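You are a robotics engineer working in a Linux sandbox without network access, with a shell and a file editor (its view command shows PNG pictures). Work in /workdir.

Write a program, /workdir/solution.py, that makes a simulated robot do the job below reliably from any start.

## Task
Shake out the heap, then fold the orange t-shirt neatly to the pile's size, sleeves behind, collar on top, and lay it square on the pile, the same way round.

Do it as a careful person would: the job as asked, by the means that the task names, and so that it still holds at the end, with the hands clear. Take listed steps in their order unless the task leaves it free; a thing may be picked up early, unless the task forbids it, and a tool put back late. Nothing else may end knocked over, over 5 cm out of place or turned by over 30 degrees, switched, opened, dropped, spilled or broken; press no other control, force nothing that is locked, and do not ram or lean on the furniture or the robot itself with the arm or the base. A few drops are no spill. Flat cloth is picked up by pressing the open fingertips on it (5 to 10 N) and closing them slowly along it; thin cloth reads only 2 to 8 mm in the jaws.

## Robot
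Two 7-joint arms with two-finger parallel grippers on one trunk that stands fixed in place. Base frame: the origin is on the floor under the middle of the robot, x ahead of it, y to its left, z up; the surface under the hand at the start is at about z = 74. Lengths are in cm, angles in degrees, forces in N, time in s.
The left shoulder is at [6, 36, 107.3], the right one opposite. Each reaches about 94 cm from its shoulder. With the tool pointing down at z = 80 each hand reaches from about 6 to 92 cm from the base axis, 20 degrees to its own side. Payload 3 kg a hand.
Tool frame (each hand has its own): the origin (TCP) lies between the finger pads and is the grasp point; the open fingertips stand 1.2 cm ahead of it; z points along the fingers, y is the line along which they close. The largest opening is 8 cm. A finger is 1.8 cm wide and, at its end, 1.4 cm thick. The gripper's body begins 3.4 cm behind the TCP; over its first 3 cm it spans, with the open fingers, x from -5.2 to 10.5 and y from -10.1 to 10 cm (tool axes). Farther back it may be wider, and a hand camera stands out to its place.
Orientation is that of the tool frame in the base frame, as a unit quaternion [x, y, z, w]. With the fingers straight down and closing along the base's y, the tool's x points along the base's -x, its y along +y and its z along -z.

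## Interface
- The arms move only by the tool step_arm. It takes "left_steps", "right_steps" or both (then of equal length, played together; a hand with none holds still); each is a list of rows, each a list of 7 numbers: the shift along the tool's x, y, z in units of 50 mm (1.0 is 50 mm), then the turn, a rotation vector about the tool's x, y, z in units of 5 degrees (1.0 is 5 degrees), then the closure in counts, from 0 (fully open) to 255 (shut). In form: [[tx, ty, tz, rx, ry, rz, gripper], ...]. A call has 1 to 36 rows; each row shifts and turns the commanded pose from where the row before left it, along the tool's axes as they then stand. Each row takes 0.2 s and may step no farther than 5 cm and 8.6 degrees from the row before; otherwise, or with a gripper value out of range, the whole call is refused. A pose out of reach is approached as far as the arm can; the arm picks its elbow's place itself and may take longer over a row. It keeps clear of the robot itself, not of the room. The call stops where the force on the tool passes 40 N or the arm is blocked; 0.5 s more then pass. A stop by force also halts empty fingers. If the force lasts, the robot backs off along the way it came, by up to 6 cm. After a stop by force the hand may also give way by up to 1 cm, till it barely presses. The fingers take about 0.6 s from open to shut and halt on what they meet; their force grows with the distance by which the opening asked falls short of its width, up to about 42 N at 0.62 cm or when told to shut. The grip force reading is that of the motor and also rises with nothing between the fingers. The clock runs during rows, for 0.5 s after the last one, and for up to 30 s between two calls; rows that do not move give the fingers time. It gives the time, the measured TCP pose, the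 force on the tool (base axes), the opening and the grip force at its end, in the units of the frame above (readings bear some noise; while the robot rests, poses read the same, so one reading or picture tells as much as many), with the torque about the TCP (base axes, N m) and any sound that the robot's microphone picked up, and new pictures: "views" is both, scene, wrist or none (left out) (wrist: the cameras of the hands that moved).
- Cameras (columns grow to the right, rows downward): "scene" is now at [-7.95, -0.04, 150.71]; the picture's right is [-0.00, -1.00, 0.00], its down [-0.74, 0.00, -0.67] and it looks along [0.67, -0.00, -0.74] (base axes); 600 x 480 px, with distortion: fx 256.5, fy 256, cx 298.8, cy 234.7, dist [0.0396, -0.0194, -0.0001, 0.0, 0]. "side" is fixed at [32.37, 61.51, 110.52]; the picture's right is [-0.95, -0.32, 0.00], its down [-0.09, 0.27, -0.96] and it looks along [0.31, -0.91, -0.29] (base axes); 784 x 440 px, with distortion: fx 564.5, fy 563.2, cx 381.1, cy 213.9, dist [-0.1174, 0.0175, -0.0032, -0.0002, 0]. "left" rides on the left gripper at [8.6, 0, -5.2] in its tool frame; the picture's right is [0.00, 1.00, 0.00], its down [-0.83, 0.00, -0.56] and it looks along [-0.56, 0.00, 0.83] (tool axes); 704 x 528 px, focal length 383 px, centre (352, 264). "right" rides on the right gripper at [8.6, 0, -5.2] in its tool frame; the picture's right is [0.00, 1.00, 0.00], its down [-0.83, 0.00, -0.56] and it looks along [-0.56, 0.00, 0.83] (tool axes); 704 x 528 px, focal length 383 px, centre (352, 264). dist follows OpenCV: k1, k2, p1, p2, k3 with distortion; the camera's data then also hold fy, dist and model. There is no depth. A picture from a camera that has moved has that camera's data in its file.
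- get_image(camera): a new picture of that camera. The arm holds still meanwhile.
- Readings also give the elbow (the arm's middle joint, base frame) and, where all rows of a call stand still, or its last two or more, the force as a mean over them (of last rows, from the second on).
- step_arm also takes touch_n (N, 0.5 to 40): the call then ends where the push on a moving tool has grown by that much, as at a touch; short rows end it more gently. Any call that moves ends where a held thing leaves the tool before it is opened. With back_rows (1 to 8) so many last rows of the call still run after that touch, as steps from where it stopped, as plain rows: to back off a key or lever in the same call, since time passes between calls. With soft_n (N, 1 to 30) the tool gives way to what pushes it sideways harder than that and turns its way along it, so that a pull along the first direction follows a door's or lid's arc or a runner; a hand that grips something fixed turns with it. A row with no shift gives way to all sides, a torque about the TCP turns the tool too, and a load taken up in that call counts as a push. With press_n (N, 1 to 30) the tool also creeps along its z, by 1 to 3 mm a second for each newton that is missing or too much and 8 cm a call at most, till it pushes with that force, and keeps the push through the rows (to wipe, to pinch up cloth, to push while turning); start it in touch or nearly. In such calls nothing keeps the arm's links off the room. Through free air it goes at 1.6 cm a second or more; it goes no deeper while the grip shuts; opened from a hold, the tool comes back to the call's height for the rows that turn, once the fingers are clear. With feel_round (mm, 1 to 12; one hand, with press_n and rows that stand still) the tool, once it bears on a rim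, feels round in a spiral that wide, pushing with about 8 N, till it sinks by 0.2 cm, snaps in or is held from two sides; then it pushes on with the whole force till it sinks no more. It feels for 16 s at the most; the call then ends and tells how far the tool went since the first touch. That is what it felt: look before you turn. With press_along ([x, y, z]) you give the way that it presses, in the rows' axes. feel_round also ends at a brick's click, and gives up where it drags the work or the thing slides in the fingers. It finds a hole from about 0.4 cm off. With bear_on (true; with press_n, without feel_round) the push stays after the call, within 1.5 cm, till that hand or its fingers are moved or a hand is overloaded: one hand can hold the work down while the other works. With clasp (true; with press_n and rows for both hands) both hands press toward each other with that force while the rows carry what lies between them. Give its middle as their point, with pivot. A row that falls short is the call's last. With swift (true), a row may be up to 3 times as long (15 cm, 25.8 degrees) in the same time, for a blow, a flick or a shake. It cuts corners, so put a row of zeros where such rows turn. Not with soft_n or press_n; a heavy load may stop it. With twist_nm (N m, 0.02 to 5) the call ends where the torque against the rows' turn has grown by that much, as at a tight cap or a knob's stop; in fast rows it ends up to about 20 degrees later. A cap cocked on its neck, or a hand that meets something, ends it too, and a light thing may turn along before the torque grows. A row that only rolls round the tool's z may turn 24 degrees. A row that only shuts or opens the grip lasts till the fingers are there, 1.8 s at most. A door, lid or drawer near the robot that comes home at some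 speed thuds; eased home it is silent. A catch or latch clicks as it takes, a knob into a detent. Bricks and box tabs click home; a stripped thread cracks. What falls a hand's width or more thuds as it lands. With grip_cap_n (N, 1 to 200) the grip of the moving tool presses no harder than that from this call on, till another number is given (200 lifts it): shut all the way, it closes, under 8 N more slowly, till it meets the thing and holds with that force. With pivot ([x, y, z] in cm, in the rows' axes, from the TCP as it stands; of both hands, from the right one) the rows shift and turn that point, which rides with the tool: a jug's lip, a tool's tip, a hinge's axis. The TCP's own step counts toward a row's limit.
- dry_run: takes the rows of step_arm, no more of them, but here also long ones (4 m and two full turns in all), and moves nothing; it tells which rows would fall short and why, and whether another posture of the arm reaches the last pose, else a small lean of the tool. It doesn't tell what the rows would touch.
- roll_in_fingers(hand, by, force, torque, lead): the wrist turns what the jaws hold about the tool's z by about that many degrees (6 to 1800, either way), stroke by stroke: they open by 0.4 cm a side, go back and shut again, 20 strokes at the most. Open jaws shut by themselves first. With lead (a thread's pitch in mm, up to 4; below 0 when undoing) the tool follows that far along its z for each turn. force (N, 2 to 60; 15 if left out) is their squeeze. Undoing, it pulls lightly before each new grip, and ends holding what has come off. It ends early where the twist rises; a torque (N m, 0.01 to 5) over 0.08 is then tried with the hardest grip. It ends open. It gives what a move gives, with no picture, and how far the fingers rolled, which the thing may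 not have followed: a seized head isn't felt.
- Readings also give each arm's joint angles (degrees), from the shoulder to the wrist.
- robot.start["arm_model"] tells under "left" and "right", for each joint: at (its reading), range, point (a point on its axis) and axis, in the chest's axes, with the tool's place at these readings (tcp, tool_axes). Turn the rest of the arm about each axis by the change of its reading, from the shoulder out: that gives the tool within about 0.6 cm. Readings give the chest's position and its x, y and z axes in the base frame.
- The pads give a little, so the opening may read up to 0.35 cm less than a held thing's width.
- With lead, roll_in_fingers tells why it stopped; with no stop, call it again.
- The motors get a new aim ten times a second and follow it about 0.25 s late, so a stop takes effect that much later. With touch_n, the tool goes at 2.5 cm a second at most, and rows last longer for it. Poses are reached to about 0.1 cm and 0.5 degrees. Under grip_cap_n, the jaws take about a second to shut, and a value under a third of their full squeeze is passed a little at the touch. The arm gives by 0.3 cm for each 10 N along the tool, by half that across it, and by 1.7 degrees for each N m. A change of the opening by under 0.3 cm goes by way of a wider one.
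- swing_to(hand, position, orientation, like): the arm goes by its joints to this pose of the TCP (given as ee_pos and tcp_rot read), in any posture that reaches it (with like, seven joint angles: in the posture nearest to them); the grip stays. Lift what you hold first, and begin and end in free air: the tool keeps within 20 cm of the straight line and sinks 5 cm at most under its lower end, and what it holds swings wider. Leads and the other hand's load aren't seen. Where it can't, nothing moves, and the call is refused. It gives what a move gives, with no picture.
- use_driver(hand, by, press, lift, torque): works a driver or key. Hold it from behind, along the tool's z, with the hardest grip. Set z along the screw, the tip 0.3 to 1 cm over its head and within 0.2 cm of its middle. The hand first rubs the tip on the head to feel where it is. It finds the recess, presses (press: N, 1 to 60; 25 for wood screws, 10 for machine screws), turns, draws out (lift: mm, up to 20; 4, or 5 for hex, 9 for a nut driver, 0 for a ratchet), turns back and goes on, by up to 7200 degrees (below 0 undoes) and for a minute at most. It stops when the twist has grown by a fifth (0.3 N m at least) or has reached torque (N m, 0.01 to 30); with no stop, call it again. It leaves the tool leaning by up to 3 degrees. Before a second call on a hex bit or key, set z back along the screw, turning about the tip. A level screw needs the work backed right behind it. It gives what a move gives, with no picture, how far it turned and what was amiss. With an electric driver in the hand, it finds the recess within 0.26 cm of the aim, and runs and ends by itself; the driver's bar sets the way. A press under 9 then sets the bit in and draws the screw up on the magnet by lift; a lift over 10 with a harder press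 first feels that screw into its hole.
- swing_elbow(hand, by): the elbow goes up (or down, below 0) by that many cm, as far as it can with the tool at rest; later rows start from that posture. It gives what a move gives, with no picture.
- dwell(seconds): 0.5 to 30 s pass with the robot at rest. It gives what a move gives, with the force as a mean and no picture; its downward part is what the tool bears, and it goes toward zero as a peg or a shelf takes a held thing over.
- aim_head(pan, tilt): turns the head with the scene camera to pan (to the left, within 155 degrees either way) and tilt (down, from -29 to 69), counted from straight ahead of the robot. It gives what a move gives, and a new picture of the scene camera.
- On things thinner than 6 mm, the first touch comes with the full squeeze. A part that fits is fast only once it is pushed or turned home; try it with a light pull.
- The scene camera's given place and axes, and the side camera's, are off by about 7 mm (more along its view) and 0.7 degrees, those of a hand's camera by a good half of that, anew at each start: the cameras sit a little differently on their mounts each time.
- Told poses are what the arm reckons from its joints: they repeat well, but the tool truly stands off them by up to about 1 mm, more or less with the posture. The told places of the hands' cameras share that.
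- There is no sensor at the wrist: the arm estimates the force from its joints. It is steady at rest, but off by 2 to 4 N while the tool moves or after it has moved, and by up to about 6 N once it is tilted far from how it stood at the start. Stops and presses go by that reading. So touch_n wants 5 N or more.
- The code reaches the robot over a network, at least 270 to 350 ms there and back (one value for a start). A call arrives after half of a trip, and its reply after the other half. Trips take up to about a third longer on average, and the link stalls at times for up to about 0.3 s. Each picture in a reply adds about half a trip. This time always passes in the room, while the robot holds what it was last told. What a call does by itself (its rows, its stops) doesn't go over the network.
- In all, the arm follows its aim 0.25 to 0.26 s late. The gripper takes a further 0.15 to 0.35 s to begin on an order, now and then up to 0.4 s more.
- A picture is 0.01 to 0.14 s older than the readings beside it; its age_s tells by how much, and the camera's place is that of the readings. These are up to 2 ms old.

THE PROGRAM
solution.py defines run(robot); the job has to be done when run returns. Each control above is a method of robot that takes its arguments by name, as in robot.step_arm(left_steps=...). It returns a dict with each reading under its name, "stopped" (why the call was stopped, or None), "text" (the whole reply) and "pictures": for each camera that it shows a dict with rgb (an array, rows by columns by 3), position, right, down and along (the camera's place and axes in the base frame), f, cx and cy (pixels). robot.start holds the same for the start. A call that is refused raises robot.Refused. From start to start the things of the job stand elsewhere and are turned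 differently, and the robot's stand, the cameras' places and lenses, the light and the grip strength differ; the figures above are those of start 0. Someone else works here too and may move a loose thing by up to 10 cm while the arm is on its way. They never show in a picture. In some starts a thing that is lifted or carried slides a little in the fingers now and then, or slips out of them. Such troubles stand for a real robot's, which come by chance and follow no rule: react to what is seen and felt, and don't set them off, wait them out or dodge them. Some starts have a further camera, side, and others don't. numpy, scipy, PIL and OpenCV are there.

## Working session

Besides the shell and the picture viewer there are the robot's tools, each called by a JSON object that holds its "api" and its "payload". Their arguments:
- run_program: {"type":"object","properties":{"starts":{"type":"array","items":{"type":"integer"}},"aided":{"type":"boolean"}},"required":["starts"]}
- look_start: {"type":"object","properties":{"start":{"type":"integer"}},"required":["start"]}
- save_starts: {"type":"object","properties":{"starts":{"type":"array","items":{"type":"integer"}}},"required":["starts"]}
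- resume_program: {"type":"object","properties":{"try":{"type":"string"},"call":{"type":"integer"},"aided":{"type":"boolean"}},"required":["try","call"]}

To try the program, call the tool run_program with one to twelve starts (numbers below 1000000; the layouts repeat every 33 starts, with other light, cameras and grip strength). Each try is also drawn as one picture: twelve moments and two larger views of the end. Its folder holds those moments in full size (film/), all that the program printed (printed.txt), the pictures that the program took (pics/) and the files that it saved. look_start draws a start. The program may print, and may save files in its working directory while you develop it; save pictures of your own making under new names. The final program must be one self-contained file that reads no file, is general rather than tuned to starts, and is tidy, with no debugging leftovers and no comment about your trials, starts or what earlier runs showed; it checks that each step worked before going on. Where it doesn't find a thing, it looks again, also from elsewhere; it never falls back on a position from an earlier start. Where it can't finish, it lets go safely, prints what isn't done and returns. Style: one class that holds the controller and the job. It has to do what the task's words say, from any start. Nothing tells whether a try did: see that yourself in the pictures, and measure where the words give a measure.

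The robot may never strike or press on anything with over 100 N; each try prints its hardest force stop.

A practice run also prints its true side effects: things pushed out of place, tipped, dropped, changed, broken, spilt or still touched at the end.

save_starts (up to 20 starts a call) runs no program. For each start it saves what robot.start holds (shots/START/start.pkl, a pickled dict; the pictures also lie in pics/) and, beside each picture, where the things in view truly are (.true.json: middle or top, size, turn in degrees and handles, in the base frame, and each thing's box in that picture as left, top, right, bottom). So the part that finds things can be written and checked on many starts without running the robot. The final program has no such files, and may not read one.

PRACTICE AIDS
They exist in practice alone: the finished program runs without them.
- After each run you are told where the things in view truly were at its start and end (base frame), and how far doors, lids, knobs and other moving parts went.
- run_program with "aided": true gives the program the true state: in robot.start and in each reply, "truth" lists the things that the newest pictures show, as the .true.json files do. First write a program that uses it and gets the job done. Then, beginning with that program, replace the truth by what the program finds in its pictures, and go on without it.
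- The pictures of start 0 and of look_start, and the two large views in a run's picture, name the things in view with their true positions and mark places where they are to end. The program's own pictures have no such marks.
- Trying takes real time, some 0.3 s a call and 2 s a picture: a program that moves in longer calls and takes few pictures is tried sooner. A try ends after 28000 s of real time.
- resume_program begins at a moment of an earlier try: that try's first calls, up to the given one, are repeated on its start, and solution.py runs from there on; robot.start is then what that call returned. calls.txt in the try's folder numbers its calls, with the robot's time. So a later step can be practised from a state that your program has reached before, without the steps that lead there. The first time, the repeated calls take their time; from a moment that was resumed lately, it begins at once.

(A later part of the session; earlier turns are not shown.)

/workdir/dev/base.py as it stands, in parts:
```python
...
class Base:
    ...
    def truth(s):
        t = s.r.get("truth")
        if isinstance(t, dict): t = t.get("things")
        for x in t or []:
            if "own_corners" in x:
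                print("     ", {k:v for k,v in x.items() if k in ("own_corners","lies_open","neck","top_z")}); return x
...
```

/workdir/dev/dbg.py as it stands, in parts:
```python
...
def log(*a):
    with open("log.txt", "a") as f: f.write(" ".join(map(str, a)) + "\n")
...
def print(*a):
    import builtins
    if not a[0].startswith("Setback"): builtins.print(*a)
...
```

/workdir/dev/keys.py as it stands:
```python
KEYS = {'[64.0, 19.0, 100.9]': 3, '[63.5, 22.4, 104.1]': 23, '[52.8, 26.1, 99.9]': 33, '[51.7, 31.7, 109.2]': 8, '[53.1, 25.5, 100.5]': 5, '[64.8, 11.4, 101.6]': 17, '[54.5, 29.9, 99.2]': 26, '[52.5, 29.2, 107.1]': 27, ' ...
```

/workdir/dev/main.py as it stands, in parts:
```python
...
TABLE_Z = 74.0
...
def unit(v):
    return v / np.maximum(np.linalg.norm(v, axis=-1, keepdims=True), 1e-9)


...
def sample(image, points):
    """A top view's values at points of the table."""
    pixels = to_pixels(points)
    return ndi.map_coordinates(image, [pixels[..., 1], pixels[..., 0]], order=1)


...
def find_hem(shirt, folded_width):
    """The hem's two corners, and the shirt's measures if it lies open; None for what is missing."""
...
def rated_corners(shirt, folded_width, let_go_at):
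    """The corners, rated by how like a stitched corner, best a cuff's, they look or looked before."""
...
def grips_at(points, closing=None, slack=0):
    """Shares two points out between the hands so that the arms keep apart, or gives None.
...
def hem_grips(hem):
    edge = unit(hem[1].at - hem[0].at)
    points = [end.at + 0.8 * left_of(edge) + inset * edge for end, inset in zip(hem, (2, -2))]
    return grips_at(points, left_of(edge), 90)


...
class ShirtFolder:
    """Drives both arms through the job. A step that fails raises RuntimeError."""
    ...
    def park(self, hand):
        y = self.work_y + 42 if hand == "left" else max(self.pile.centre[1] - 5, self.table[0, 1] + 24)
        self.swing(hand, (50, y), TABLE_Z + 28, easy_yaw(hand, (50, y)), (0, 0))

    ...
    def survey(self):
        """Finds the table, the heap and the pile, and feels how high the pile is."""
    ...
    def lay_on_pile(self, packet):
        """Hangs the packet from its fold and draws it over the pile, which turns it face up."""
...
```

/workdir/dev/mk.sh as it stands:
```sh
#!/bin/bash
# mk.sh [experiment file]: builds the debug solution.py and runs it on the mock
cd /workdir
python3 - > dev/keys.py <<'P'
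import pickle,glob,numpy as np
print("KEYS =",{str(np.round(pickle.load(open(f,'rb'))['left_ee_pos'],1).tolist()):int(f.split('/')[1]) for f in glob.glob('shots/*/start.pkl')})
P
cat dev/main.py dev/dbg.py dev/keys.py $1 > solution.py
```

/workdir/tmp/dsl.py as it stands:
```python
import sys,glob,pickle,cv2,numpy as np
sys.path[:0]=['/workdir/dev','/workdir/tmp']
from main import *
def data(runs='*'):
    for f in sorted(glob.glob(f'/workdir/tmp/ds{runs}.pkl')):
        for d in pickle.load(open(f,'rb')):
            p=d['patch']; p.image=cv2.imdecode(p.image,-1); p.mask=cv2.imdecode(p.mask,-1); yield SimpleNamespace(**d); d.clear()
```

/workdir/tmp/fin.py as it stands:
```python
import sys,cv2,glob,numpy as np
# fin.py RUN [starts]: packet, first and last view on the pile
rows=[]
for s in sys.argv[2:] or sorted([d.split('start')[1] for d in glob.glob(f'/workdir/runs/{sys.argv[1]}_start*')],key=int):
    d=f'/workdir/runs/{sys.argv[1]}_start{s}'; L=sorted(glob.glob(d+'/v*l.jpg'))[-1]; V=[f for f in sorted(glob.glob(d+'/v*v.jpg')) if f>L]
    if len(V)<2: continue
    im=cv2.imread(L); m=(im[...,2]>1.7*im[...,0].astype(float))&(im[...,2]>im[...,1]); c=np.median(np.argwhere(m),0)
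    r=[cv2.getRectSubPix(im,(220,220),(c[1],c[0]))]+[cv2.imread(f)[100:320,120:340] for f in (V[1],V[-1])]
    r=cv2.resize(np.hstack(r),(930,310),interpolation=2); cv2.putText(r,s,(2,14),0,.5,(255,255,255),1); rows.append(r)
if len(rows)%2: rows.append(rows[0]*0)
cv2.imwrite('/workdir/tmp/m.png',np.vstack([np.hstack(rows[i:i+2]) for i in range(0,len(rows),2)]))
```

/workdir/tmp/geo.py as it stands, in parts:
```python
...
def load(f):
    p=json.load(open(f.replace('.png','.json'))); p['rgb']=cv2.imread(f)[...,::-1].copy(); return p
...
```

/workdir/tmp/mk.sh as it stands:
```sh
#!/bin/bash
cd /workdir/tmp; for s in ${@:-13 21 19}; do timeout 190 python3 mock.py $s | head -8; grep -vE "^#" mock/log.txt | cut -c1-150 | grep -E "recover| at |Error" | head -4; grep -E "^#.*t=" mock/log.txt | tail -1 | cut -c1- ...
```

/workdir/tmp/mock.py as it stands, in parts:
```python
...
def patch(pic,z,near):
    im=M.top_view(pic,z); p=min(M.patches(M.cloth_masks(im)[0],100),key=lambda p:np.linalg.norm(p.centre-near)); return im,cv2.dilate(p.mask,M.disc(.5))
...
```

```bash
cd /workdir/tmp; cat > t12.py <<'P'
from dsl import *
def share(p,at,r):
    s=np.arange(-r,r+.01,.5); a=np.stack(np.meshgrid(s,s),-1).reshape(-1,2); a=a[np.linalg.norm(a,axis=1)<=r]; return sample(p.mask.astype(np.float32),at+a).mean()
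S=[]
for d in data():
    if d.patch.area<450: continue
    hem,flat=find_hem(d.patch,d.width)
    if hem and hem_grips(hem): S.append((d.name,'HEM' if not flat else 'FLAT',None)); continue
    if hem: print('hem out of reach',d.name,[e.at.round() for e in hem],d.work_y)
    C=np.array(d.truth['own_corners'])[:,:2]; N=np.array(d.truth['neck'][:2])
    tips=rated_corners(d.patch,d.width,[(a,0) for a in d.held])
    for t in tips:
        D=np.linalg.norm(C-t.at,axis=1); dn=np.linalg.norm(N-t.at)
        t.k='H%d'%D[:2].argmin() if D[:2].min()<3.5 and D[:2].min()<D[2:].min() else 'N' if dn<8 and D[2:].min()>6 else 'C%d'%D[2:].argmin() if D[2:].min()<11 else 'o'
        t.s8=share(d.patch,t.at,8); t.s6=share(d.patch,t.at,6); t.s10=share(d.patch,t.at,10)
        if t.was_held and t.k[0]=='C': t.cuff=max(t.cuff,.3)
    pairs=[(a,b,np.linalg.norm(a.at-b.at)) for a,b in combinations(tips,2) if np.linalg.norm(a.at-b.at)>25 and not(a.was_held and b.was_held) and grips_at([t.at+2*t.inward for t in (a,b)],slack=90)]
    S.append((d.name,tips,pairs))
pickle.dump(S,open('S.pk','wb'))
P
python3 t12.py
cat > t13.py <<'P'
from dsl import *
from collections import Counter
S=pickle.load(open('S.pk','rb'))
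def kind(p):
    a,b=sorted([p[0].k,p[1].k]); 
    if a[0]==b[0] and a!=b: return a[0]*2
    if a[0]=='C' and b[0]=='H': return 'CHs' if (a[1]!=b[1]) else 'CHd'
    return a[0]+b[0]+'_'
def ev(r,g=0.015):
    c=Counter(); av=0
    for n,tips,pairs in S:
        if not pairs: continue
        p=max(pairs,key=lambda p:r(p[0])+r(p[1])+g*p[2]); c[kind(p)]+=1; av+=any(kind(q)=='CC' for q in pairs)
    return av,dict(c.most_common())
base=lambda t:0.7*(t.cuff+max(t.seam,.8*t.was_held))
print(ev(lambda t:base(t)-8*max(t.share,.36)))
for key in('s6','s8','s10'):
  for a in(0,4,8):
    for k,lo in((5,.3),(8,.3),(8,.33),(12,.33),(8,.26)):
        print(key,a,k,lo,ev(lambda t:base(t)-a*max(t.share,.36)-k*max(getattr(t,key),lo)))
P
python3 t13.py
```

```text
hem out of reach 027:0:100 [array([84., -0.]), array([83., 30.])] 14.329999999999998
hem out of reach 027:11:115 [array([83.,  3.]), array([82., 35.])] 18.82
hem out of reach 027:19:45 [array([66., 30.]), array([37., 25.])] 6
hem out of reach 027:21:129 [array([77., 11.]), array([78., 43.])] 26.84
hem out of reach 027:21:144 [array([66., 37.]), array([38., 50.])] 26.84
hem out of reach 027:24:84 [array([81., 11.]), array([69., 38.])] 17.93
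hem out of reach 027:24:140 [array([84.,  2.]), array([84., 33.])] 17.93
hem out of reach 027:24:214 [array([66., 43.]), array([36., 36.])] 17.93
hem out of reach 027:29:45 [array([70., 28.]), array([40., 25.])] 6
hem out of reach 027:3:84 [array([82., 11.]), array([71., 36.])] 17.52
hem out of reach 027:3:169 [array([65., 29.]), array([38., 43.])] 17.52
hem out of reach 027:4:101 [array([82.,  5.]), array([82., 36.])] 20.51
hem out of reach 027:6:60 [array([79., 10.]), array([74., 41.])] 22.3
hem out of reach 027:6:75 [array([66., 33.]), array([40., 48.])] 22.3
hem out of reach 027:6:174 [array([80.,  7.]), array([82., 38.])] 22.3
hem out of reach 027:6:188 [array([67., 32.]), array([39., 44.])] 22.3
hem out of reach 028:24:46 [array([63., 40.]), array([36., 37.])] 17.88
hem out of reach 028:6:60 [array([80.,  9.]), array([72., 36.])] 22.29
(63, {'CC': 35, 'CHd': 19, 'HN_': 16, 'CHs': 13, 'CN_': 12, 'No_': 7, 'Co_': 5})
s6 0 5 0.3 (63, {'CC': 43, 'CHd': 22, 'Co_': 15, 'HN_': 10, 'No_': 7, 'CHs': 6, 'CN_': 4})
s6 0 8 0.3 (63, {'CC': 45, 'CHd': 22, 'Co_': 18, 'HN_': 8, 'No_': 7, 'CHs': 6, 'CN_': 1})
s6 0 8 0.33 (63, {'CC': 41, 'CHd': 21, 'Co_': 16, 'HN_': 11, 'No_': 7, 'CHs': 6, 'CN_': 5})
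s6 0 12 0.33 (63, {'CC': 45, 'CHd': 21, 'Co_': 18, 'HN_': 9, 'CHs': 6, 'No_': 6, 'Ho_': 1, 'CN_': 1})
s6 0 8 0.26 (63, {'CC': 44, 'Co_': 20, 'CHd': 20, 'HN_': 10, 'No_': 6, 'CHs': 6, 'CN_': 1})
s6 4 5 0.3 (63, {'CC': 44, 'CHd': 24, 'Co_': 12, 'HN_': 11, 'No_': 7, 'CHs': 7, 'CN_': 2})
s6 4 8 0.3 (63, {'CC': 44, 'CHd': 24, 'Co_': 15, 'HN_': 10, 'CHs': 7, 'No_': 6, 'CN_': 1})
s6 4 8 0.33 (63, {'CC': 44, 'CHd': 24, 'HN_': 12, 'Co_': 11, 'CHs': 8, 'No_': 5, 'CN_': 3})
s6 4 12 0.33 (63, {'CC': 44, 'CHd': 25, 'Co_': 13, 'HN_': 10, 'CHs': 7, 'No_': 5, 'CN_': 2, 'Ho_': 1})
s6 4 8 0.26 (63, {'CC': 42, 'CHd': 21, 'Co_': 19, 'HN_': 12, 'CHs': 6, 'No_': 5, 'CN_': 2})
s6 8 5 0.3 (63, {'CC': 44, 'CHd': 24, 'HN_': 12, 'Co_': 12, 'CHs': 7, 'No_': 6, 'CN_': 2})
s6 8 8 0.3 (63, {'CC': 44, 'CHd': 23, 'Co_': 14, 'HN_': 11, 'CHs': 7, 'No_': 6, 'CN_': 2})
s6 8 8 0.33 (63, {'CC': 45, 'CHd': 24, 'HN_': 11, 'Co_': 11, 'CHs': 8, 'No_': 6, 'CN_': 2})
s6 8 12 0.33 (63, {'CC': 45, 'CHd': 25, 'Co_': 12, 'HN_': 10, 'CHs': 8, 'No_': 4, 'CN_': 2, 'Ho_': 1})
s6 8 8 0.26 (63, {'CC': 41, 'CHd': 21, 'Co_': 18, 'HN_': 13, 'CHs': 6, 'No_': 5, 'CN_': 3})
s8 0 5 0.3 (63, {'CC': 43, 'Co_': 19, 'CHd': 19, 'HN_': 11, 'No_': 7, 'CHs': 5, 'CN_': 3})
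s8 0 8 0.3 (63, {'CC': 45, 'Co_': 22, 'CHd': 19, 'HN_': 8, 'No_': 7, 'CHs': 5, 'CN_': 1})
s8 0 8 0.33 (63, {'CC': 43, 'Co_': 20, 'CHd': 18, 'HN_': 10, 'No_': 7, 'CHs': 6, 'CN_': 3})
s8 0 12 0.33 (63, {'CC': 45, 'Co_': 21, 'CHd': 19, 'HN_': 8, 'CHs': 6, 'No_': 6, 'Ho_': 1, 'CN_': 1})
s8 0 8 0.26 (63, {'CC': 44, 'Co_': 24, 'CHd': 19, 'HN_': 9, 'No_': 5, 'CHs': 5, 'CN_': 1})
s8 4 5 0.3 (63, {'CC': 44, 'CHd': 24, 'Co_': 15, 'HN_': 8, 'No_': 7, 'CHs': 7, 'CN_': 2})
s8 4 8 0.3 (63, {'CC': 45, 'CHd': 24, 'Co_': 15, 'HN_': 8, 'CHs': 7, 'No_': 6, 'Ho_': 1, 'CN_': 1})
s8 4 8 0.33 (63, {'CC': 44, 'CHd': 26, 'Co_': 13, 'HN_': 9, 'CHs': 7, 'No_': 6, 'CN_': 2})
s8 4 12 0.33 (63, {'CC': 45, 'CHd': 26, 'Co_': 13, 'HN_': 9, 'CHs': 7, 'No_': 5, 'Ho_': 1, 'CN_': 1})
s8 4 8 0.26 (63, {'CC': 44, 'Co_': 24, 'CHd': 19, 'HN_': 9, 'CHs': 5, 'No_': 4, 'Ho_': 1, 'CN_': 1})
s8 8 5 0.3 (63, {'CC': 44, 'CHd': 23, 'Co_': 15, 'HN_': 9, 'No_': 7, 'CHs': 7, 'CN_': 2})
s8 8 8 0.3 (63, {'CC': 45, 'CHd': 23, 'Co_': 15, 'HN_': 9, 'CHs': 7, 'No_': 6, 'Ho_': 1, 'CN_': 1})
s8 8 8 0.33 (63, {'CC': 44, 'CHd': 25, 'Co_': 13, 'HN_': 10, 'CHs': 7, 'No_': 6, 'CN_': 2})
s8 8 12 0.33 (63, {'CC': 45, 'CHd': 26, 'Co_': 13, 'HN_': 9, 'CHs': 7, 'No_': 5, 'Ho_': 1, 'CN_': 1})
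s8 8 8 0.26 (63, {'CC': 44, 'Co_': 22, 'CHd': 18, 'HN_': 11, 'CHs': 6, 'No_': 4, 'Ho_': 1, 'CN_': 1})
s10 0 5 0.3 (63, {'CC': 44, 'Co_': 23, 'CHd': 16, 'HN_': 10, 'No_': 8, 'CHs': 5, 'CN_': 1})
s10 0 8 0.3 (63, {'CC': 44, 'Co_': 24, 'CHd': 16, 'HN_': 9, 'No_': 8, 'CHs': 5, 'CN_': 1})
s10 0 8 0.33 (63, {'CC': 44, 'Co_': 23, 'CHd': 17, 'HN_': 10, 'No_': 7, 'CHs': 5, 'CN_': 1})
s10 0 12 0.33 (63, {'CC': 44, 'Co_': 22, 'CHd': 18, 'HN_': 9, 'No_': 7, 'CHs': 6, 'CN_': 1})
s10 0 8 0.26 (63, {'CC': 44, 'Co_': 26, 'CHd': 16, 'HN_': 9, 'No_': 5, 'CHs': 5, 'Ho_': 1, 'CN_': 1})
s10 4 5 0.3 (63, {'CC': 44, 'CHd': 23, 'Co_': 16, 'HN_': 9, 'No_': 7, 'CHs': 7, 'CN_': 1})
s10 4 8 0.3 (63, {'CC': 45, 'CHd': 19, 'Co_': 18, 'HN_': 9, 'No_': 8, 'CHs': 7, 'CN_': 1})
s10 4 8 0.33 (63, {'CC': 45, 'CHd': 24, 'Co_': 15, 'HN_': 8, 'No_': 7, 'CHs': 7, 'CN_': 1})
s10 4 12 0.33 (63, {'CC': 45, 'CHd': 23, 'Co_': 15, 'HN_': 8, 'CHs': 8, 'No_': 7, 'CN_': 1})
s10 4 8 0.26 (63, {'CC': 44, 'Co_': 23, 'CHd': 17, 'HN_': 9, 'No_': 6, 'CHs': 6, 'Ho_': 1, 'CN_': 1})
s10 8 5 0.3 (63, {'CC': 44, 'CHd': 23, 'Co_': 15, 'HN_': 9, 'No_': 7, 'CHs': 7, 'CN_': 2})
s10 8 8 0.3 (63, {'CC': 45, 'CHd': 23, 'Co_': 15, 'HN_': 10, 'CHs': 6, 'No_': 6, 'Ho_': 1, 'CN_': 1})
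s10 8 8 0.33 (63, {'CC': 44, 'CHd': 23, 'Co_': 15, 'HN_': 9, 'No_': 7, 'CHs': 7, 'CN_': 2})
s10 8 12 0.33 (63, {'CC': 45, 'CHd': 22, 'Co_': 15, 'HN_': 10, 'No_': 7, 'CHs': 7, 'CN_': 1})
s10 8 8 0.26 (63, {'CC': 44, 'Co_': 23, 'CHd': 18, 'HN_': 10, 'No_': 5, 'CHs': 5, 'Ho_': 1, 'CN_': 1})
```

```bash
cd /workdir; cat > tmp/off.py <<'P'
# off.py RUN: offsets of the shirt on the pile at each view
import sys,glob,re,ast,numpy as np
for d in sorted(glob.glob(f'/workdir/runs/{sys.argv[1]}_start*'),key=lambda d:int(d.split('start')[1])):
    L=open(d+'/log.txt').read()
    if '] smooth' not in L: continue
    a,b=L.rsplit('  state ',1); p=ast.literal_eval(b.split('\n')[0])['pile']; ax=np.array(p['axis']); A=np.array([ax,[-ax[1],ax[0]]])
    pk=ast.literal_eval(re.findall(r"= strip \{.*?\} (.*)",a)[-1])
    s='%3s ax %3.0f packet %.1f x %.1f'%(d.split('start')[1],np.degrees(np.arctan2(ax[1],ax[0])),pk['length'],pk['width'])
    for z,t in re.findall(r"(?:truth \{'top_z': ([\d.]+).*\n)?  = top (.*)",b):
        t=ast.literal_eval(t); o=A@(np.array(t['centre'])-p['centre'])
        s+=' | off %4.1f %4.1f %4.1fx%.1f r%3.0f z%s'%(*o,t['length'],t['width'],np.degrees(np.arcsin(A[1]@t['axis'])),z)
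    print(s)
P
python3 tmp/off.py 028; python3 tmp/fin.py 028 0 1 8 13 24 3; sed -n '/\] lay_on_pile/,$p' runs/028_start8/log.txt | cut -c1-130
```

```text
  0 ax   7 packet 23.1 x 18.9 | off -1.3 -0.2 23.6x18.5 r -1 z82.5 | off  0.8  0.1 23.2x18.7 r  1 z82.7 | off -0.2  0.1 22.9x18.8 r -1 z82.3
  1 ax  14 packet 23.4 x 18.8 | off -0.5 -0.3 23.9x18.9 r  0 z82.6 | off  0.2 -0.0 23.9x19.1 r  0 z82.5
  2 ax -18 packet 22.7 x 20.5 | off  0.1  0.4 23.7x19.3 r  2 z83.3
  3 ax  20 packet 22.8 x 19.3 | off -0.5 -0.4 23.3x18.9 r  3 z83.0 | off  0.5  0.6 23.2x19.0 r  3 z82.9
  5 ax  -5 packet 22.8 x 18.9 | off -0.8 -0.4 24.1x19.3 r -3 z83.1 | off  0.5  0.4 24.0x19.6 r -2 z83.2 | off -0.4 -0.2 23.6x19.5 r -5 z82.6
  7 ax  29 packet 23.5 x 19.2 | off -0.5  0.5 24.3x19.1 r  2 z82.7
  8 ax  15 packet 23.2 x 20.3 | off -0.5 -0.1 23.1x19.5 r  3 z83.1 | off  0.1 -0.1 23.1x19.7 r  4 z83.1
 13 ax  20 packet 22.4 x 18.9 | off -1.3 -0.2 23.6x18.4 r -1 z82.8 | off -0.2 -0.0 22.2x18.8 r -1 z83.1
 24 ax  -3 packet 22.2 x 20.8 | off -0.5 -0.3 22.2x19.5 r -6 z83.7 | off  0.1 -0.1 22.1x19.6 r -5 z83.7
#138 [1543s t=408.4] lay_on_pile | r [49.1, 10.7, 100.5] F[0, 1, -1] g0.86/36 e[20, -25, 134] 
#139 [1590s t=413.1] lay_on_pile | r [82.6, -21.2, 94.3] F[-1, 1, -1] g0.86/35 e[36, -33, 120] 
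#140 [1636s t=417.3] lay_on_pile | r [58.0, -28.2, 83.4] F[0, 0, -1] g0.86/35 e[25, -37, 134] 
#141 [1655s t=419.5] lay_on_pile | r [58.0, -28.1, 83.4] F[0, 0, -1] g8.01/0 e[25, -37, 134] 
#142 [1670s t=422.9] lay_on_pile | r [46.3, -31.2, 94.0] F[0, 1, -1] g8.01/0 e[7, -32, 140] 
#143 [1672s t=426.7] touch | r [67.8, -25.3, 85.9] F[0, 1, 0] g2.52/0 e[29, -37, 130] 
#144 [1684s t=429.9] touch | r [68.0, -25.3, 81.4] F[0, 0, 3] g2.52/0 e[31, -37, 128] STOP row 6 (right hand): the force on the to
#145 [1717s t=432.7] smooth | r [67.9, -25.3, 81.2] F[0, 2, 4] g7.93/0 e[32, -37, 128] 
#146 [1736s t=433.9] smooth | r [67.9, -25.4, 87.0] F[0, 0, -1] g7.96/0 e[29, -37, 130] 
#147 [1738s t=435.6] touch | r [66.4, -25.6, 86.1] F[0, 0, -1] g3.95/0 e[28, -37, 131] 
#148 [1756s t=438.8] touch | r [66.5, -25.6, 81.5] F[0, 0, 1] g3.95/0 e[31, -37, 129] STOP row 6 (right hand): the force on the to
#149 [1794s t=442.4] smooth | r [66.5, -25.6, 81.4] F[0, 0, 3] g7.96/0 e[31, -37, 129] 
#150 [1804s t=443.6] smooth | r [66.4, -25.7, 86.9] F[1, 0, -1] g8.01/0 e[28, -37, 131] 
#151 [1807s t=445.4] touch | r [55.3, -28.7, 86.1] F[0, 1, 1] g4.99/0 e[21, -37, 136] 
#152 [1829s t=448.6] touch | r [55.4, -28.6, 81.4] F[-1, 1, 2] g4.99/0 e[25, -37, 134] STOP row 6 (right hand): the force on the t
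#153 [1857s t=451.2] smooth | r [55.5, -28.6, 81.3] F[0, 0, 7] g7.9/0 e[25, -37, 134] 
#154 [1867s t=452.4] smooth | r [55.3, -28.7, 86.6] F[0, 1, 0] g8.01/0 e[21, -37, 136] 
#155 [1870s t=456.4] swing | r [58.6, -25.3, 118.1] F[0, 0, -1] g8.01/0 e[4, -36, 140] 
#156 get_image {'camera': 'right'}
      truth {'top_z': 83.1, 'own_corners': [[67.4, -17.3, 79.4], [70.0, -28.2, 79.9], [63.0, -20.8, 80.4], [63.9, -30.5, 80.8]], '
  = top {'centre': [62.07, -26.93], 'axis': [0.95, 0.32], 'length': 23.12, 'width': 19.48, 'fill': 0.92, 'notch': 0.82}
#157 [1875s t=462.5] touch | r [60.7, -27.3, 86.0] F[0, 1, -1] g8.01/0 e[24, -34, 134] 
#158 [1897s t=465.6] touch | r [60.8, -27.3, 81.6] F[0, 0, 2] g7.98/0 e[27, -33, 132] STOP row 6 (right hand): the force on the to
#159 [1927s t=467.8] square_up | r [62.4, -26.9, 81.4] F[-5, -2, 7] g7.98/0 e[28, -33, 131] 
#160 [1939s t=469.2] square_up | r [62.4, -26.8, 90.8] F[0, 1, -2] g8.01/0 e[23, -34, 135] 
#161 [1942s t=473.1] swing | r [58.6, -25.3, 118.0] F[-1, 1, 0] g8.01/0 e[4, -36, 140] 
#162 get_image {'camera': 'right'}
      truth {'top_z': 83.1, 'own_corners': [[68.0, -17.0, 79.4], [70.8, -27.9, 79.9], [64.4, -20.4, 80.6], [64.9, -29.8, 80.3]], '
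  = top {'centre': [62.71, -26.8], 'axis': [0.94, 0.33], 'length': 23.11, 'width': 19.71, 'fill': 0.91, 'notch': 1.14}
```

View /workdir/tmp/m.png

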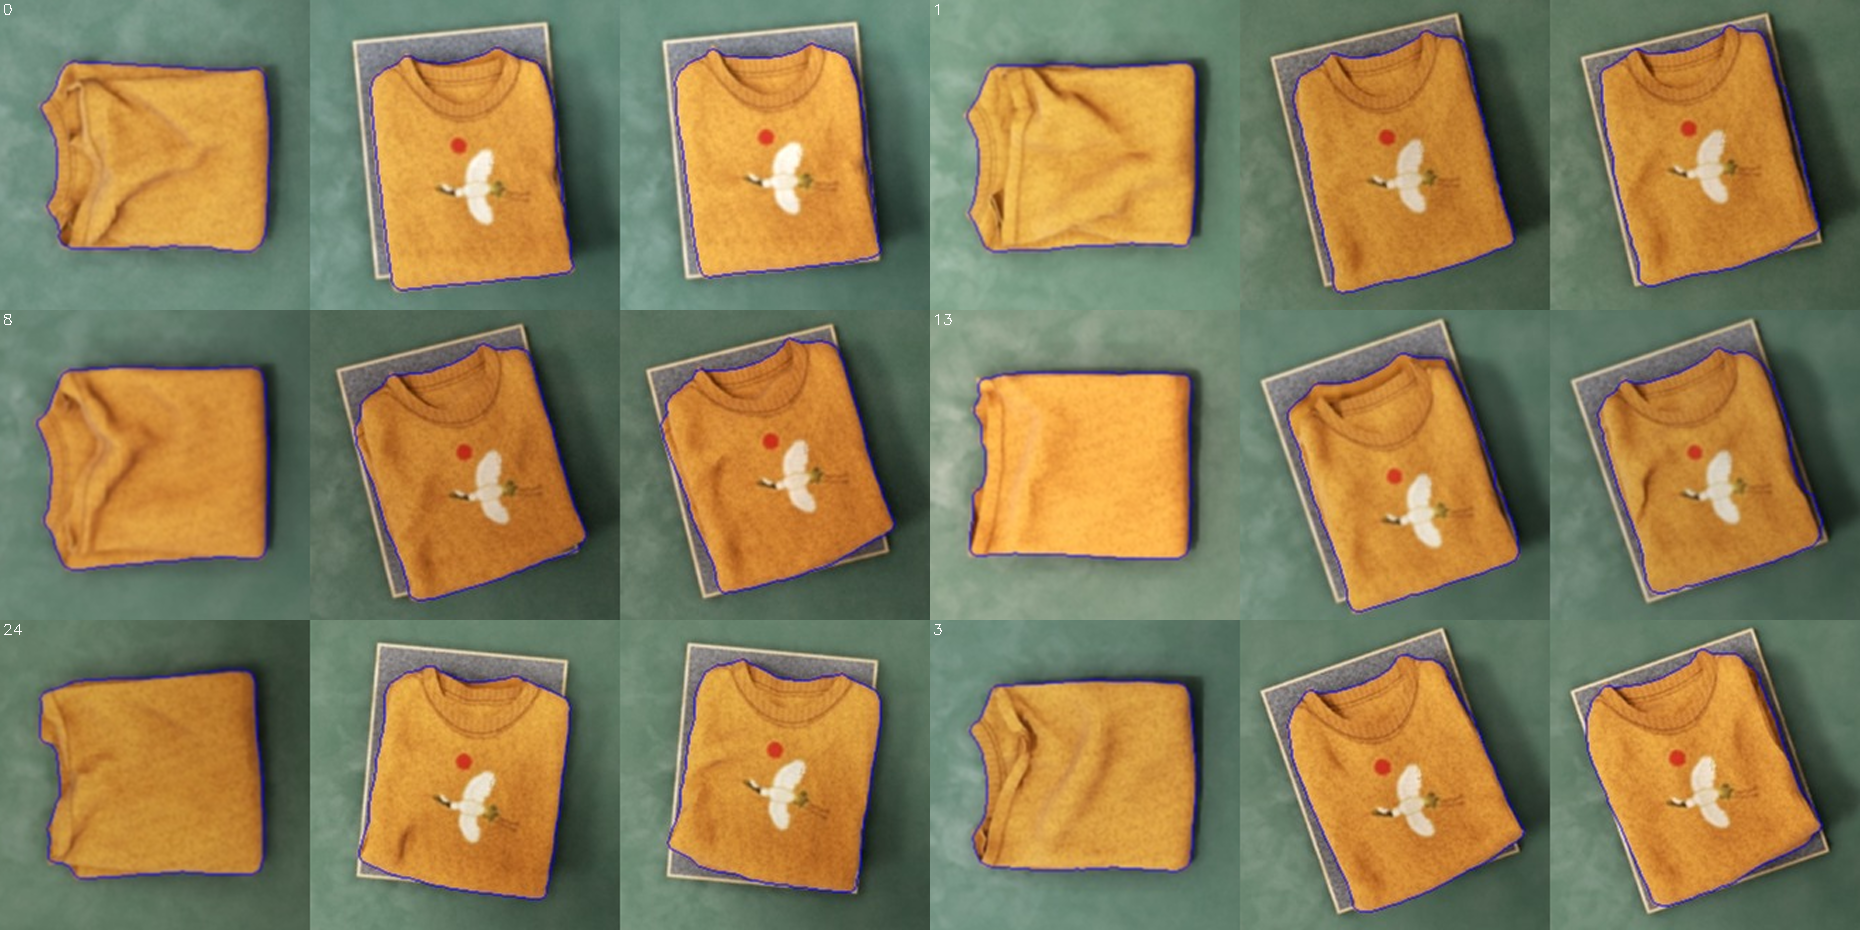

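```bash
cd /workdir; cat > dev/x5.py <<'P'
def experiment(robot, no):
    s = ShirtFolder(robot); s.survey()
    def pinch(grips, width, clear):
        s.park("left"); s.move({"right": dict(grips["right"], z=TABLE_Z + 13, opening=0)})
    s.pinch = pinch; s.check_hold = lambda h: None
    mv = s.move
    def move(*a, **k):
        try: mv(*a, **k)
        except RuntimeError as e: log("ERR", e, robot.text); print("ERR", e)
        log("   q", s.readings["right_joint angles"])
    s.move = move
    s.lay_on_pile(SimpleNamespace(centre=np.array([s.near_x + 9.6, 18.28]), axis=unit(np.array([0.01, 1.0])), length=22.68))
P
dev/mk.sh dev/x5.py; python3 - <<'P'
import json,glob,numpy as np
for i in range(33):
    f=glob.glob(f'/workdir/shots/{i}/**/*scene.true.json',recursive=True)[0]
    t=json.load(open(f)); th=t['things'] if isinstance(t,dict) else t
    p=[x for x in th if x['name'].startswith('folded')][0]; h=[x for x in th if 'own_corners' in x][0]
    print(i,p['centre'][:2],round(p['yaw']+90),h['centre'][:2],end=' ; ')
P
```

```text
0 [63.5, -30.5] 7 [63.2, 6.9] ; 1 [57.4, -38.6] 15 [60.0, 1.5] ; 2 [55.5, -26.2] -17 [58.7, -0.4] ; 3 [59.7, -27.4] 21 [64.0, -0.1] ; 4 [55.9, -24.5] -5 [58.6, 9.6] ; 5 [58.1, -31.9] -4 [63.1, -0.5] ; 6 [68.0, -22.6] 30 [69.1, 10.4] ; 7 [68.0, -48.9] 29 [70.6, -18.7] ; 8 [62.7, -26.6] 15 [66.5, 10.2] ; 9 [59.3, -26.7] -4 [58.0, 10.5] ; 10 [64.6, -27.5] 0 [63.5, 4.1] ; 11 [59.0, -26.1] -17 [56.2, -0.5] ; 12 [64.3, -22.3] 13 [66.7, 10.1] ; 13 [65.7, -36.0] 20 [69.5, 0.9] ; 14 [62.7, -23.1] -8 [63.4, 4.7] ; 15 [58.8, -28.1] -32 [64.6, 0.3] ; 16 [59.7, -32.0] 13 [65.0, 0.0] ; 17 [64.3, -39.5] -29 [62.0, -9.4] ; 18 [56.4, -36.2] -26 [61.9, -4.6] ; 19 [62.6, -62.7] 9 [66.4, -24.4] ; 20 [56.3, -33.4] 14 [63.0, 4.9] ; 21 [61.3, -17.8] -21 [61.0, 9.7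] ; 22 [58.7, -32.3] -11 [62.2, 5.3] ; 23 [56.1, -35.9] -19 [65.9, 0.5] ; 24 [56.1, -27.2] -4 [52.9, 0.7] ; 25 [61.4, -35.0] -7 [68.8, 0.2] ; 26 [58.4, -31.5] 7 [61.0, 5.6] ; 27 [58.3, -28.5] -25 [65.8, 4.7] ; 28 [58.8, -35.9] 7 [66.5, 2.0] ; 29 [68.5, -48.6] 6 [66.8, -9.0] ; 30 [59.3, -34.0] 1 [62.3, -0.5] ; 31 [59.0, -24.1] 27 [64.3, 6.9] ; 32 [61.8, -27.2] 19 [59.2, 5.4] ; 
```

{"api": "run_program", "payload": {"starts": [6,7,21], "aided": true}}

```text
start 6: the program ran to its end; ended at 59 s after 26 calls; force stops 0; side effects: none; picture: runs/029_start6/film.png
truly, at the start (base frame, cm): orange painting t-shirt middle [69.1, 10.4, 76.2], its own corners (two of the hem, then the upper outer ends) [[63.8, 8.9, 74.3], [69.6, 10.9, 74.2], [71.4, 3.8, 74.1], [66.6, 22.4, 74.2]], the middle of its top edge [74.2, 13.1, 74.2], 22% lying open; folded orange t-shirt middle [68.0, -22.6, 78.1], turned -60.0 degrees; folded orange t-shirt middle [68.6, -22.2, 76.0], turned -63.0 degrees; shirt pile board middle [68.2, -22.0, 74.5], turned -61.0 degrees
truly, at the end (base frame, cm): orange painting t-shirt middle [69.1, 10.4, 76.2], its own corners (two of the hem, then the upper outer ends) [[63.8, 8.9, 74.3], [69.6, 10.9, 74.2], [71.4, 3.8, 74.1], [66.6, 22.4, 74.2]], the middle of its top edge [74.2, 13.1, 74.2], 22% lying open; folded orange t-shirt middle [68.0, -22.6, 78.1], turned -60.0 degrees; folded orange t-shirt middle [68.6, -22.2, 76.0], turned -63.0 degrees; shirt pile board middle [68.2, -22.0, 74.5], turned -61.0 degrees
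ERR stopped in row 2 (right hand): the arm was blocked; the commanded pose is now the measured one

start 7: the program ran to its end; ended at 62 s after 26 calls; force stops 0; side effects: none; picture: runs/029_start7/film.png
truly, at the start (base frame, cm): orange painting t-shirt middle [70.6, -18.7, 76.2], its own corners (two of the hem, then the upper outer ends) [[65.4, -20.7, 74.3], [71.0, -18.2, 74.2], [73.5, -25.1, 74.1], [67.0, -7.0, 74.2]], the middle of its top edge [75.4, -15.5, 74.2], 22% lying open; folded orange t-shirt middle [68.0, -48.9, 78.1], turned -61.0 degrees; folded orange t-shirt middle [68.6, -48.4, 76.0], turned -63.0 degrees; shirt pile board middle [68.3, -48.2, 74.5], turned -62.0 degrees
truly, at the end (base frame, cm): orange painting t-shirt middle [70.6, -18.7, 76.2], its own corners (two of the hem, then the upper outer ends) [[65.4, -20.7, 74.3], [71.0, -18.2, 74.2], [73.5, -25.1, 74.1], [67.0, -7.0, 74.2]], the middle of its top edge [75.4, -15.5, 74.2], 22% lying open; folded orange t-shirt middle [68.0, -48.9, 78.1], turned -61.0 degrees; folded orange t-shirt middle [68.6, -48.4, 76.0], turned -63.0 degrees; shirt pile board middle [68.3, -48.2, 74.5], turned -62.0 degrees

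start 21: the program ran to its end; ended at 60 s after 26 calls; force stops 0; side effects: none; picture: runs/029_start21/film.png
truly, at the start (base frame, cm): orange painting t-shirt middle [61.0, 9.7, 76.2], its own corners (two of the hem, then the upper outer ends) [[56.1, 7.0, 74.3], [61.3, 10.3, 74.2], [64.7, 3.8, 74.1], [55.6, 20.8, 74.1]], the middle of its top edge [65.2, 13.6, 74.2], 22% lying open; folded orange t-shirt middle [61.3, -17.8, 78.1], turned -111.0 degrees; folded orange t-shirt middle [62.2, -17.4, 76.0], turned -114.0 degrees; shirt pile board middle [61.9, -17.5, 74.5], turned -112.0 degrees
truly, at the end (base frame, cm): orange painting t-shirt middle [61.0, 9.7, 76.2], its own corners (two of the hem, then the upper outer ends) [[56.1, 7.0, 74.3], [61.3, 10.3, 74.2], [64.7, 3.8, 74.1], [55.6, 20.8, 74.1]], the middle of its top edge [65.2, 13.6, 74.2], 22% lying open; folded orange t-shirt middle [61.3, -17.8, 78.1], turned -111.0 degrees; folded orange t-shirt middle [62.2, -17.4, 76.0], turned -114.0 degrees; shirt pile board middle [61.9, -17.5, 74.5], turned -112.0 degrees
```

```bash
cd /workdir; for s in 6 7 21; do sed -n '/\] lay_on_pile/,$p' runs/029_start$s/log.txt | cut -c1-200 | head -40; done
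```

```text
#22 [27s t=46.9] lay_on_pile | r [52.6, 11.3, 100.2] F[0, 1, 0] g0.0/29 e[23, -25, 132] 
   q [22.3, 25.9, 27.1, 96.3, -13.3, 60.6, 54.2]
#23 [29s t=51.8] lay_on_pile | r [86.2, -12.8, 93.7] F[0, 1, 1] g0.0/29 e[37, -32, 117] 
   q [-1.1, 60.7, 32.8, 55.0, -33.8, 56.1, -89.8]
#24 [31s t=56.0] lay_on_pile | r [64.0, -24.7, 83.2] F[0, 1, -1] g0.0/28 e[28, -42, 130] 
   q [-26.8, 32.5, 32.1, 126.8, -41.2, 11.6, -79.7]
#25 [32s t=58.1] lay_on_pile | r [64.0, -24.6, 83.2] F[-1, 2, 0] g8.02/0 e[28, -42, 130] 
   q [-26.9, 32.5, 32.2, 126.8, -41.2, 11.7, -79.8]
#26 [32s t=59.3] lay_on_pile | r [63.2, -25.0, 83.1] F[-2, 1, -2] g8.02/0 e[28, -42, 131] STOP row 2 (right hand): the arm was blocked; the commanded pose is now th
ERR stopped in row 2 (right hand): the arm was blocked; the commanded pose is now the measured one time: 59.3
left_ee_pos: [50.02, 64.3, 101.99]
left_tcp_rot: [0.107, 0.994, 0.0, 0.0]
left_force: [1.3, 1.1, 1.0]
left_moment: [-0.06, 0.29, 0.03]
left_finger_gap: 8.02
left_gripper_force: 0.0
left_joint angles: [-20.8, -0.8, -12.0, 127.4, -0.2, 53.4, -45.0]
left_elbow: [12.52, 40.3, 139.0]
right_ee_pos: [63.17, -25.05, 83.06]
right_tcp_rot: [0.848, -0.51, 0.075, -0.124]
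right_force: [-1.6, 0.8, -1.7]
right_moment: [-0.07, -0.06, -0.02]
right_finger_gap: 8.02
right_gripper_force: 0.2
right_joint angles: [-27.3, 31.5, 32.3, 128.0, -41.0, 12.6, -79.8]
right_elbow: [28.0, -42.4, 130.59]
right joints allow a turn about the tool's z of: [270.0, -150.0]
the right forearm leant on something, up to 20 N
chest position: [-0.01, 0.0, 107.3]
chest axes: [[1.0, 0.0, 0.0], [0.0, 1.0, 0.0], [0.0, 0.0, 1.0]]
head pan, tilt: [8.7, 43.8]
stops so far: 1
stopped in row 2 (right hand): the arm was blocked; the commanded pose is now the measured one
   q [-27.3, 31.5, 32.3, 128.0, -41.0, 12.6, -79.8]
#22 [26s t=46.9] lay_on_pile | r [51.6, 11.4, 100.2] F[0, 1, -2] g0.0/20 e[22, -24, 133] 
   q [30.9, 23.2, 17.6, 98.2, -8.3, 59.7, 52.0]
#23 [29s t=52.5] lay_on_pile | r [85.6, -38.7, 93.8] F[0, 0, 0] g0.0/20 e[36, -40, 120] 
   q [-12.3, 53.9, 18.0, 58.9, -16.0, 63.5, -114.9]
#24 [31s t=56.5] lay_on_pile | r [63.8, -51.0, 83.3] F[-1, 2, 1] g0.0/20 e[24, -50, 131] 
   q [-48.2, 31.4, 30.7, 125.6, -5.9, 15.3, -136.7]
#25 [31s t=58.5] lay_on_pile | r [63.8, -51.1, 83.2] F[-3, 0, 0] g7.95/0 e[24, -50, 131] 
   q [-48.2, 31.4, 30.7, 125.6, -5.9, 15.3, -136.6]
#26 [33s t=61.9] lay_on_pile | r [53.2, -56.9, 94.1] F[-2, 0, -2] g7.95/0 e[16, -42, 138] 
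   q [-49.6, 5.9, 25.6, 133.1, -3.3, 41.8, -140.9]
#22 [27s t=46.0] lay_on_pile | r [49.6, 11.2, 100.0] F[0, 1, -1] g0.0/25 e[22, -25, 134] 
   q [25.2, 22.1, 24.9, 101.6, -10.6, 59.0, 54.8]
#23 [29s t=50.6] lay_on_pile | r [80.7, -25.1, 93.5] F[-1, 1, 1] g0.0/25 e[35, -36, 123] 
   q [-6.2, 48.3, 22.1, 69.1, -17.6, 65.9, -53.7]
#24 [31s t=54.8] lay_on_pile | r [56.9, -16.4, 83.0] F[1, 1, 0] g0.0/26 e[25, -31, 134] 
   q [12.7, 22.1, 5.9, 132.4, -51.4, 17.1, -3.3]
#25 [31s t=57.0] lay_on_pile | r [56.9, -16.4, 83.0] F[1, 1, 1] g7.96/0 e[25, -31, 134] 
   q [12.7, 22.1, 6.0, 132.4, -51.3, 17.2, -3.5]
#26 [33s t=60.2] lay_on_pile | r [45.7, -12.3, 93.9] F[-1, 0, 0] g7.96/0 e[11, -32, 139] 
   q [-3.6, -3.0, 34.6, 143.3, 2.7, 39.5, -40.7]
```

```bash
cd /workdir; ls runs/029_start6/film runs/029_start6/pics; python3 - <<'P'
import pickle,numpy as np
for i in range(35):
    s=pickle.load(open(f'/workdir/shots/{i}/start.pkl','rb'))
    if 'side' in s['pictures']: print(i,np.round(s['pictures']['side']['position']),end='; ')
P
grep -rl "leant" runs/*/log.txt runs/*/printed.txt | head
```

```text
runs/029_start6/film:
00_0s.png
01_0s.png
02_7s.png
03_13s.png
04_19s.png
05_25s.png
06_32s.png
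07_39s.png
08_45s.png
09_52s.png
10_58s.png
11_59s.png

runs/029_start6/pics:
000_left.json
000_left.png
000_right.json
000_right.png
000_scene.json
000_scene.png
000_side.json
000_side.png
001_scene.json
001_scene.png
005_right.json
005_right.png
007_right.json
007_right.png
015_right.json
015_right.png
019_left.json
019_left.png
022_left.json
022_left.png
026_right.json
026_right.png
0 [ 32.  62. 111.]; 1 [ 14.  70. 112.]; 2 [ 74.  61. 109.]; 3 [ 24.  62. 110.]; 4 [ 91.  61. 118.]; 5 [ 12.  55. 123.]; 6 [ 32.  70. 108.]; 7 [ 33.  47. 111.]; 8 [ 87.  68. 119.]; 9 [ 19.  78. 114.]; 10 [ 29.  64. 103.]; 11 [ 82.  95. 122.]; 12 [ 94. 102. 125.]; 13 [ 76.  60. 118.]; 14 [ 87. 102. 120.]; 15 [  9.  52. 122.]; 16 [ 15.  56. 110.]; 17 [  8.  74. 136.]; 18 [ 75.  95. 115.]; 19 [ 96.  36. 106.]; 20 [ 54.  74. 111.]; 21 [ 19.  72. 124.]; 22 [ 39.  68. 115.]; 23 [ 19.  63. 110.]; 24 [ 27.  63. 115.]; 25 [ 14. -50. 115.]; 26 [  5.  66. 105.]; 27 [ 14.  68. 112.]; 28 [ 16.  59. 120.]; 29 [ 57.  90. 113.]; 30 [ 91.  52. 118.]; 31 [  5.  54. 120.]; 32 [ 15.  54. 113.]; 33 [ 44.  72. 112.]; 34 [ 12.  56. 119.]; runs/029_start6/log.txt
runs/004_start0/printed.txt
```

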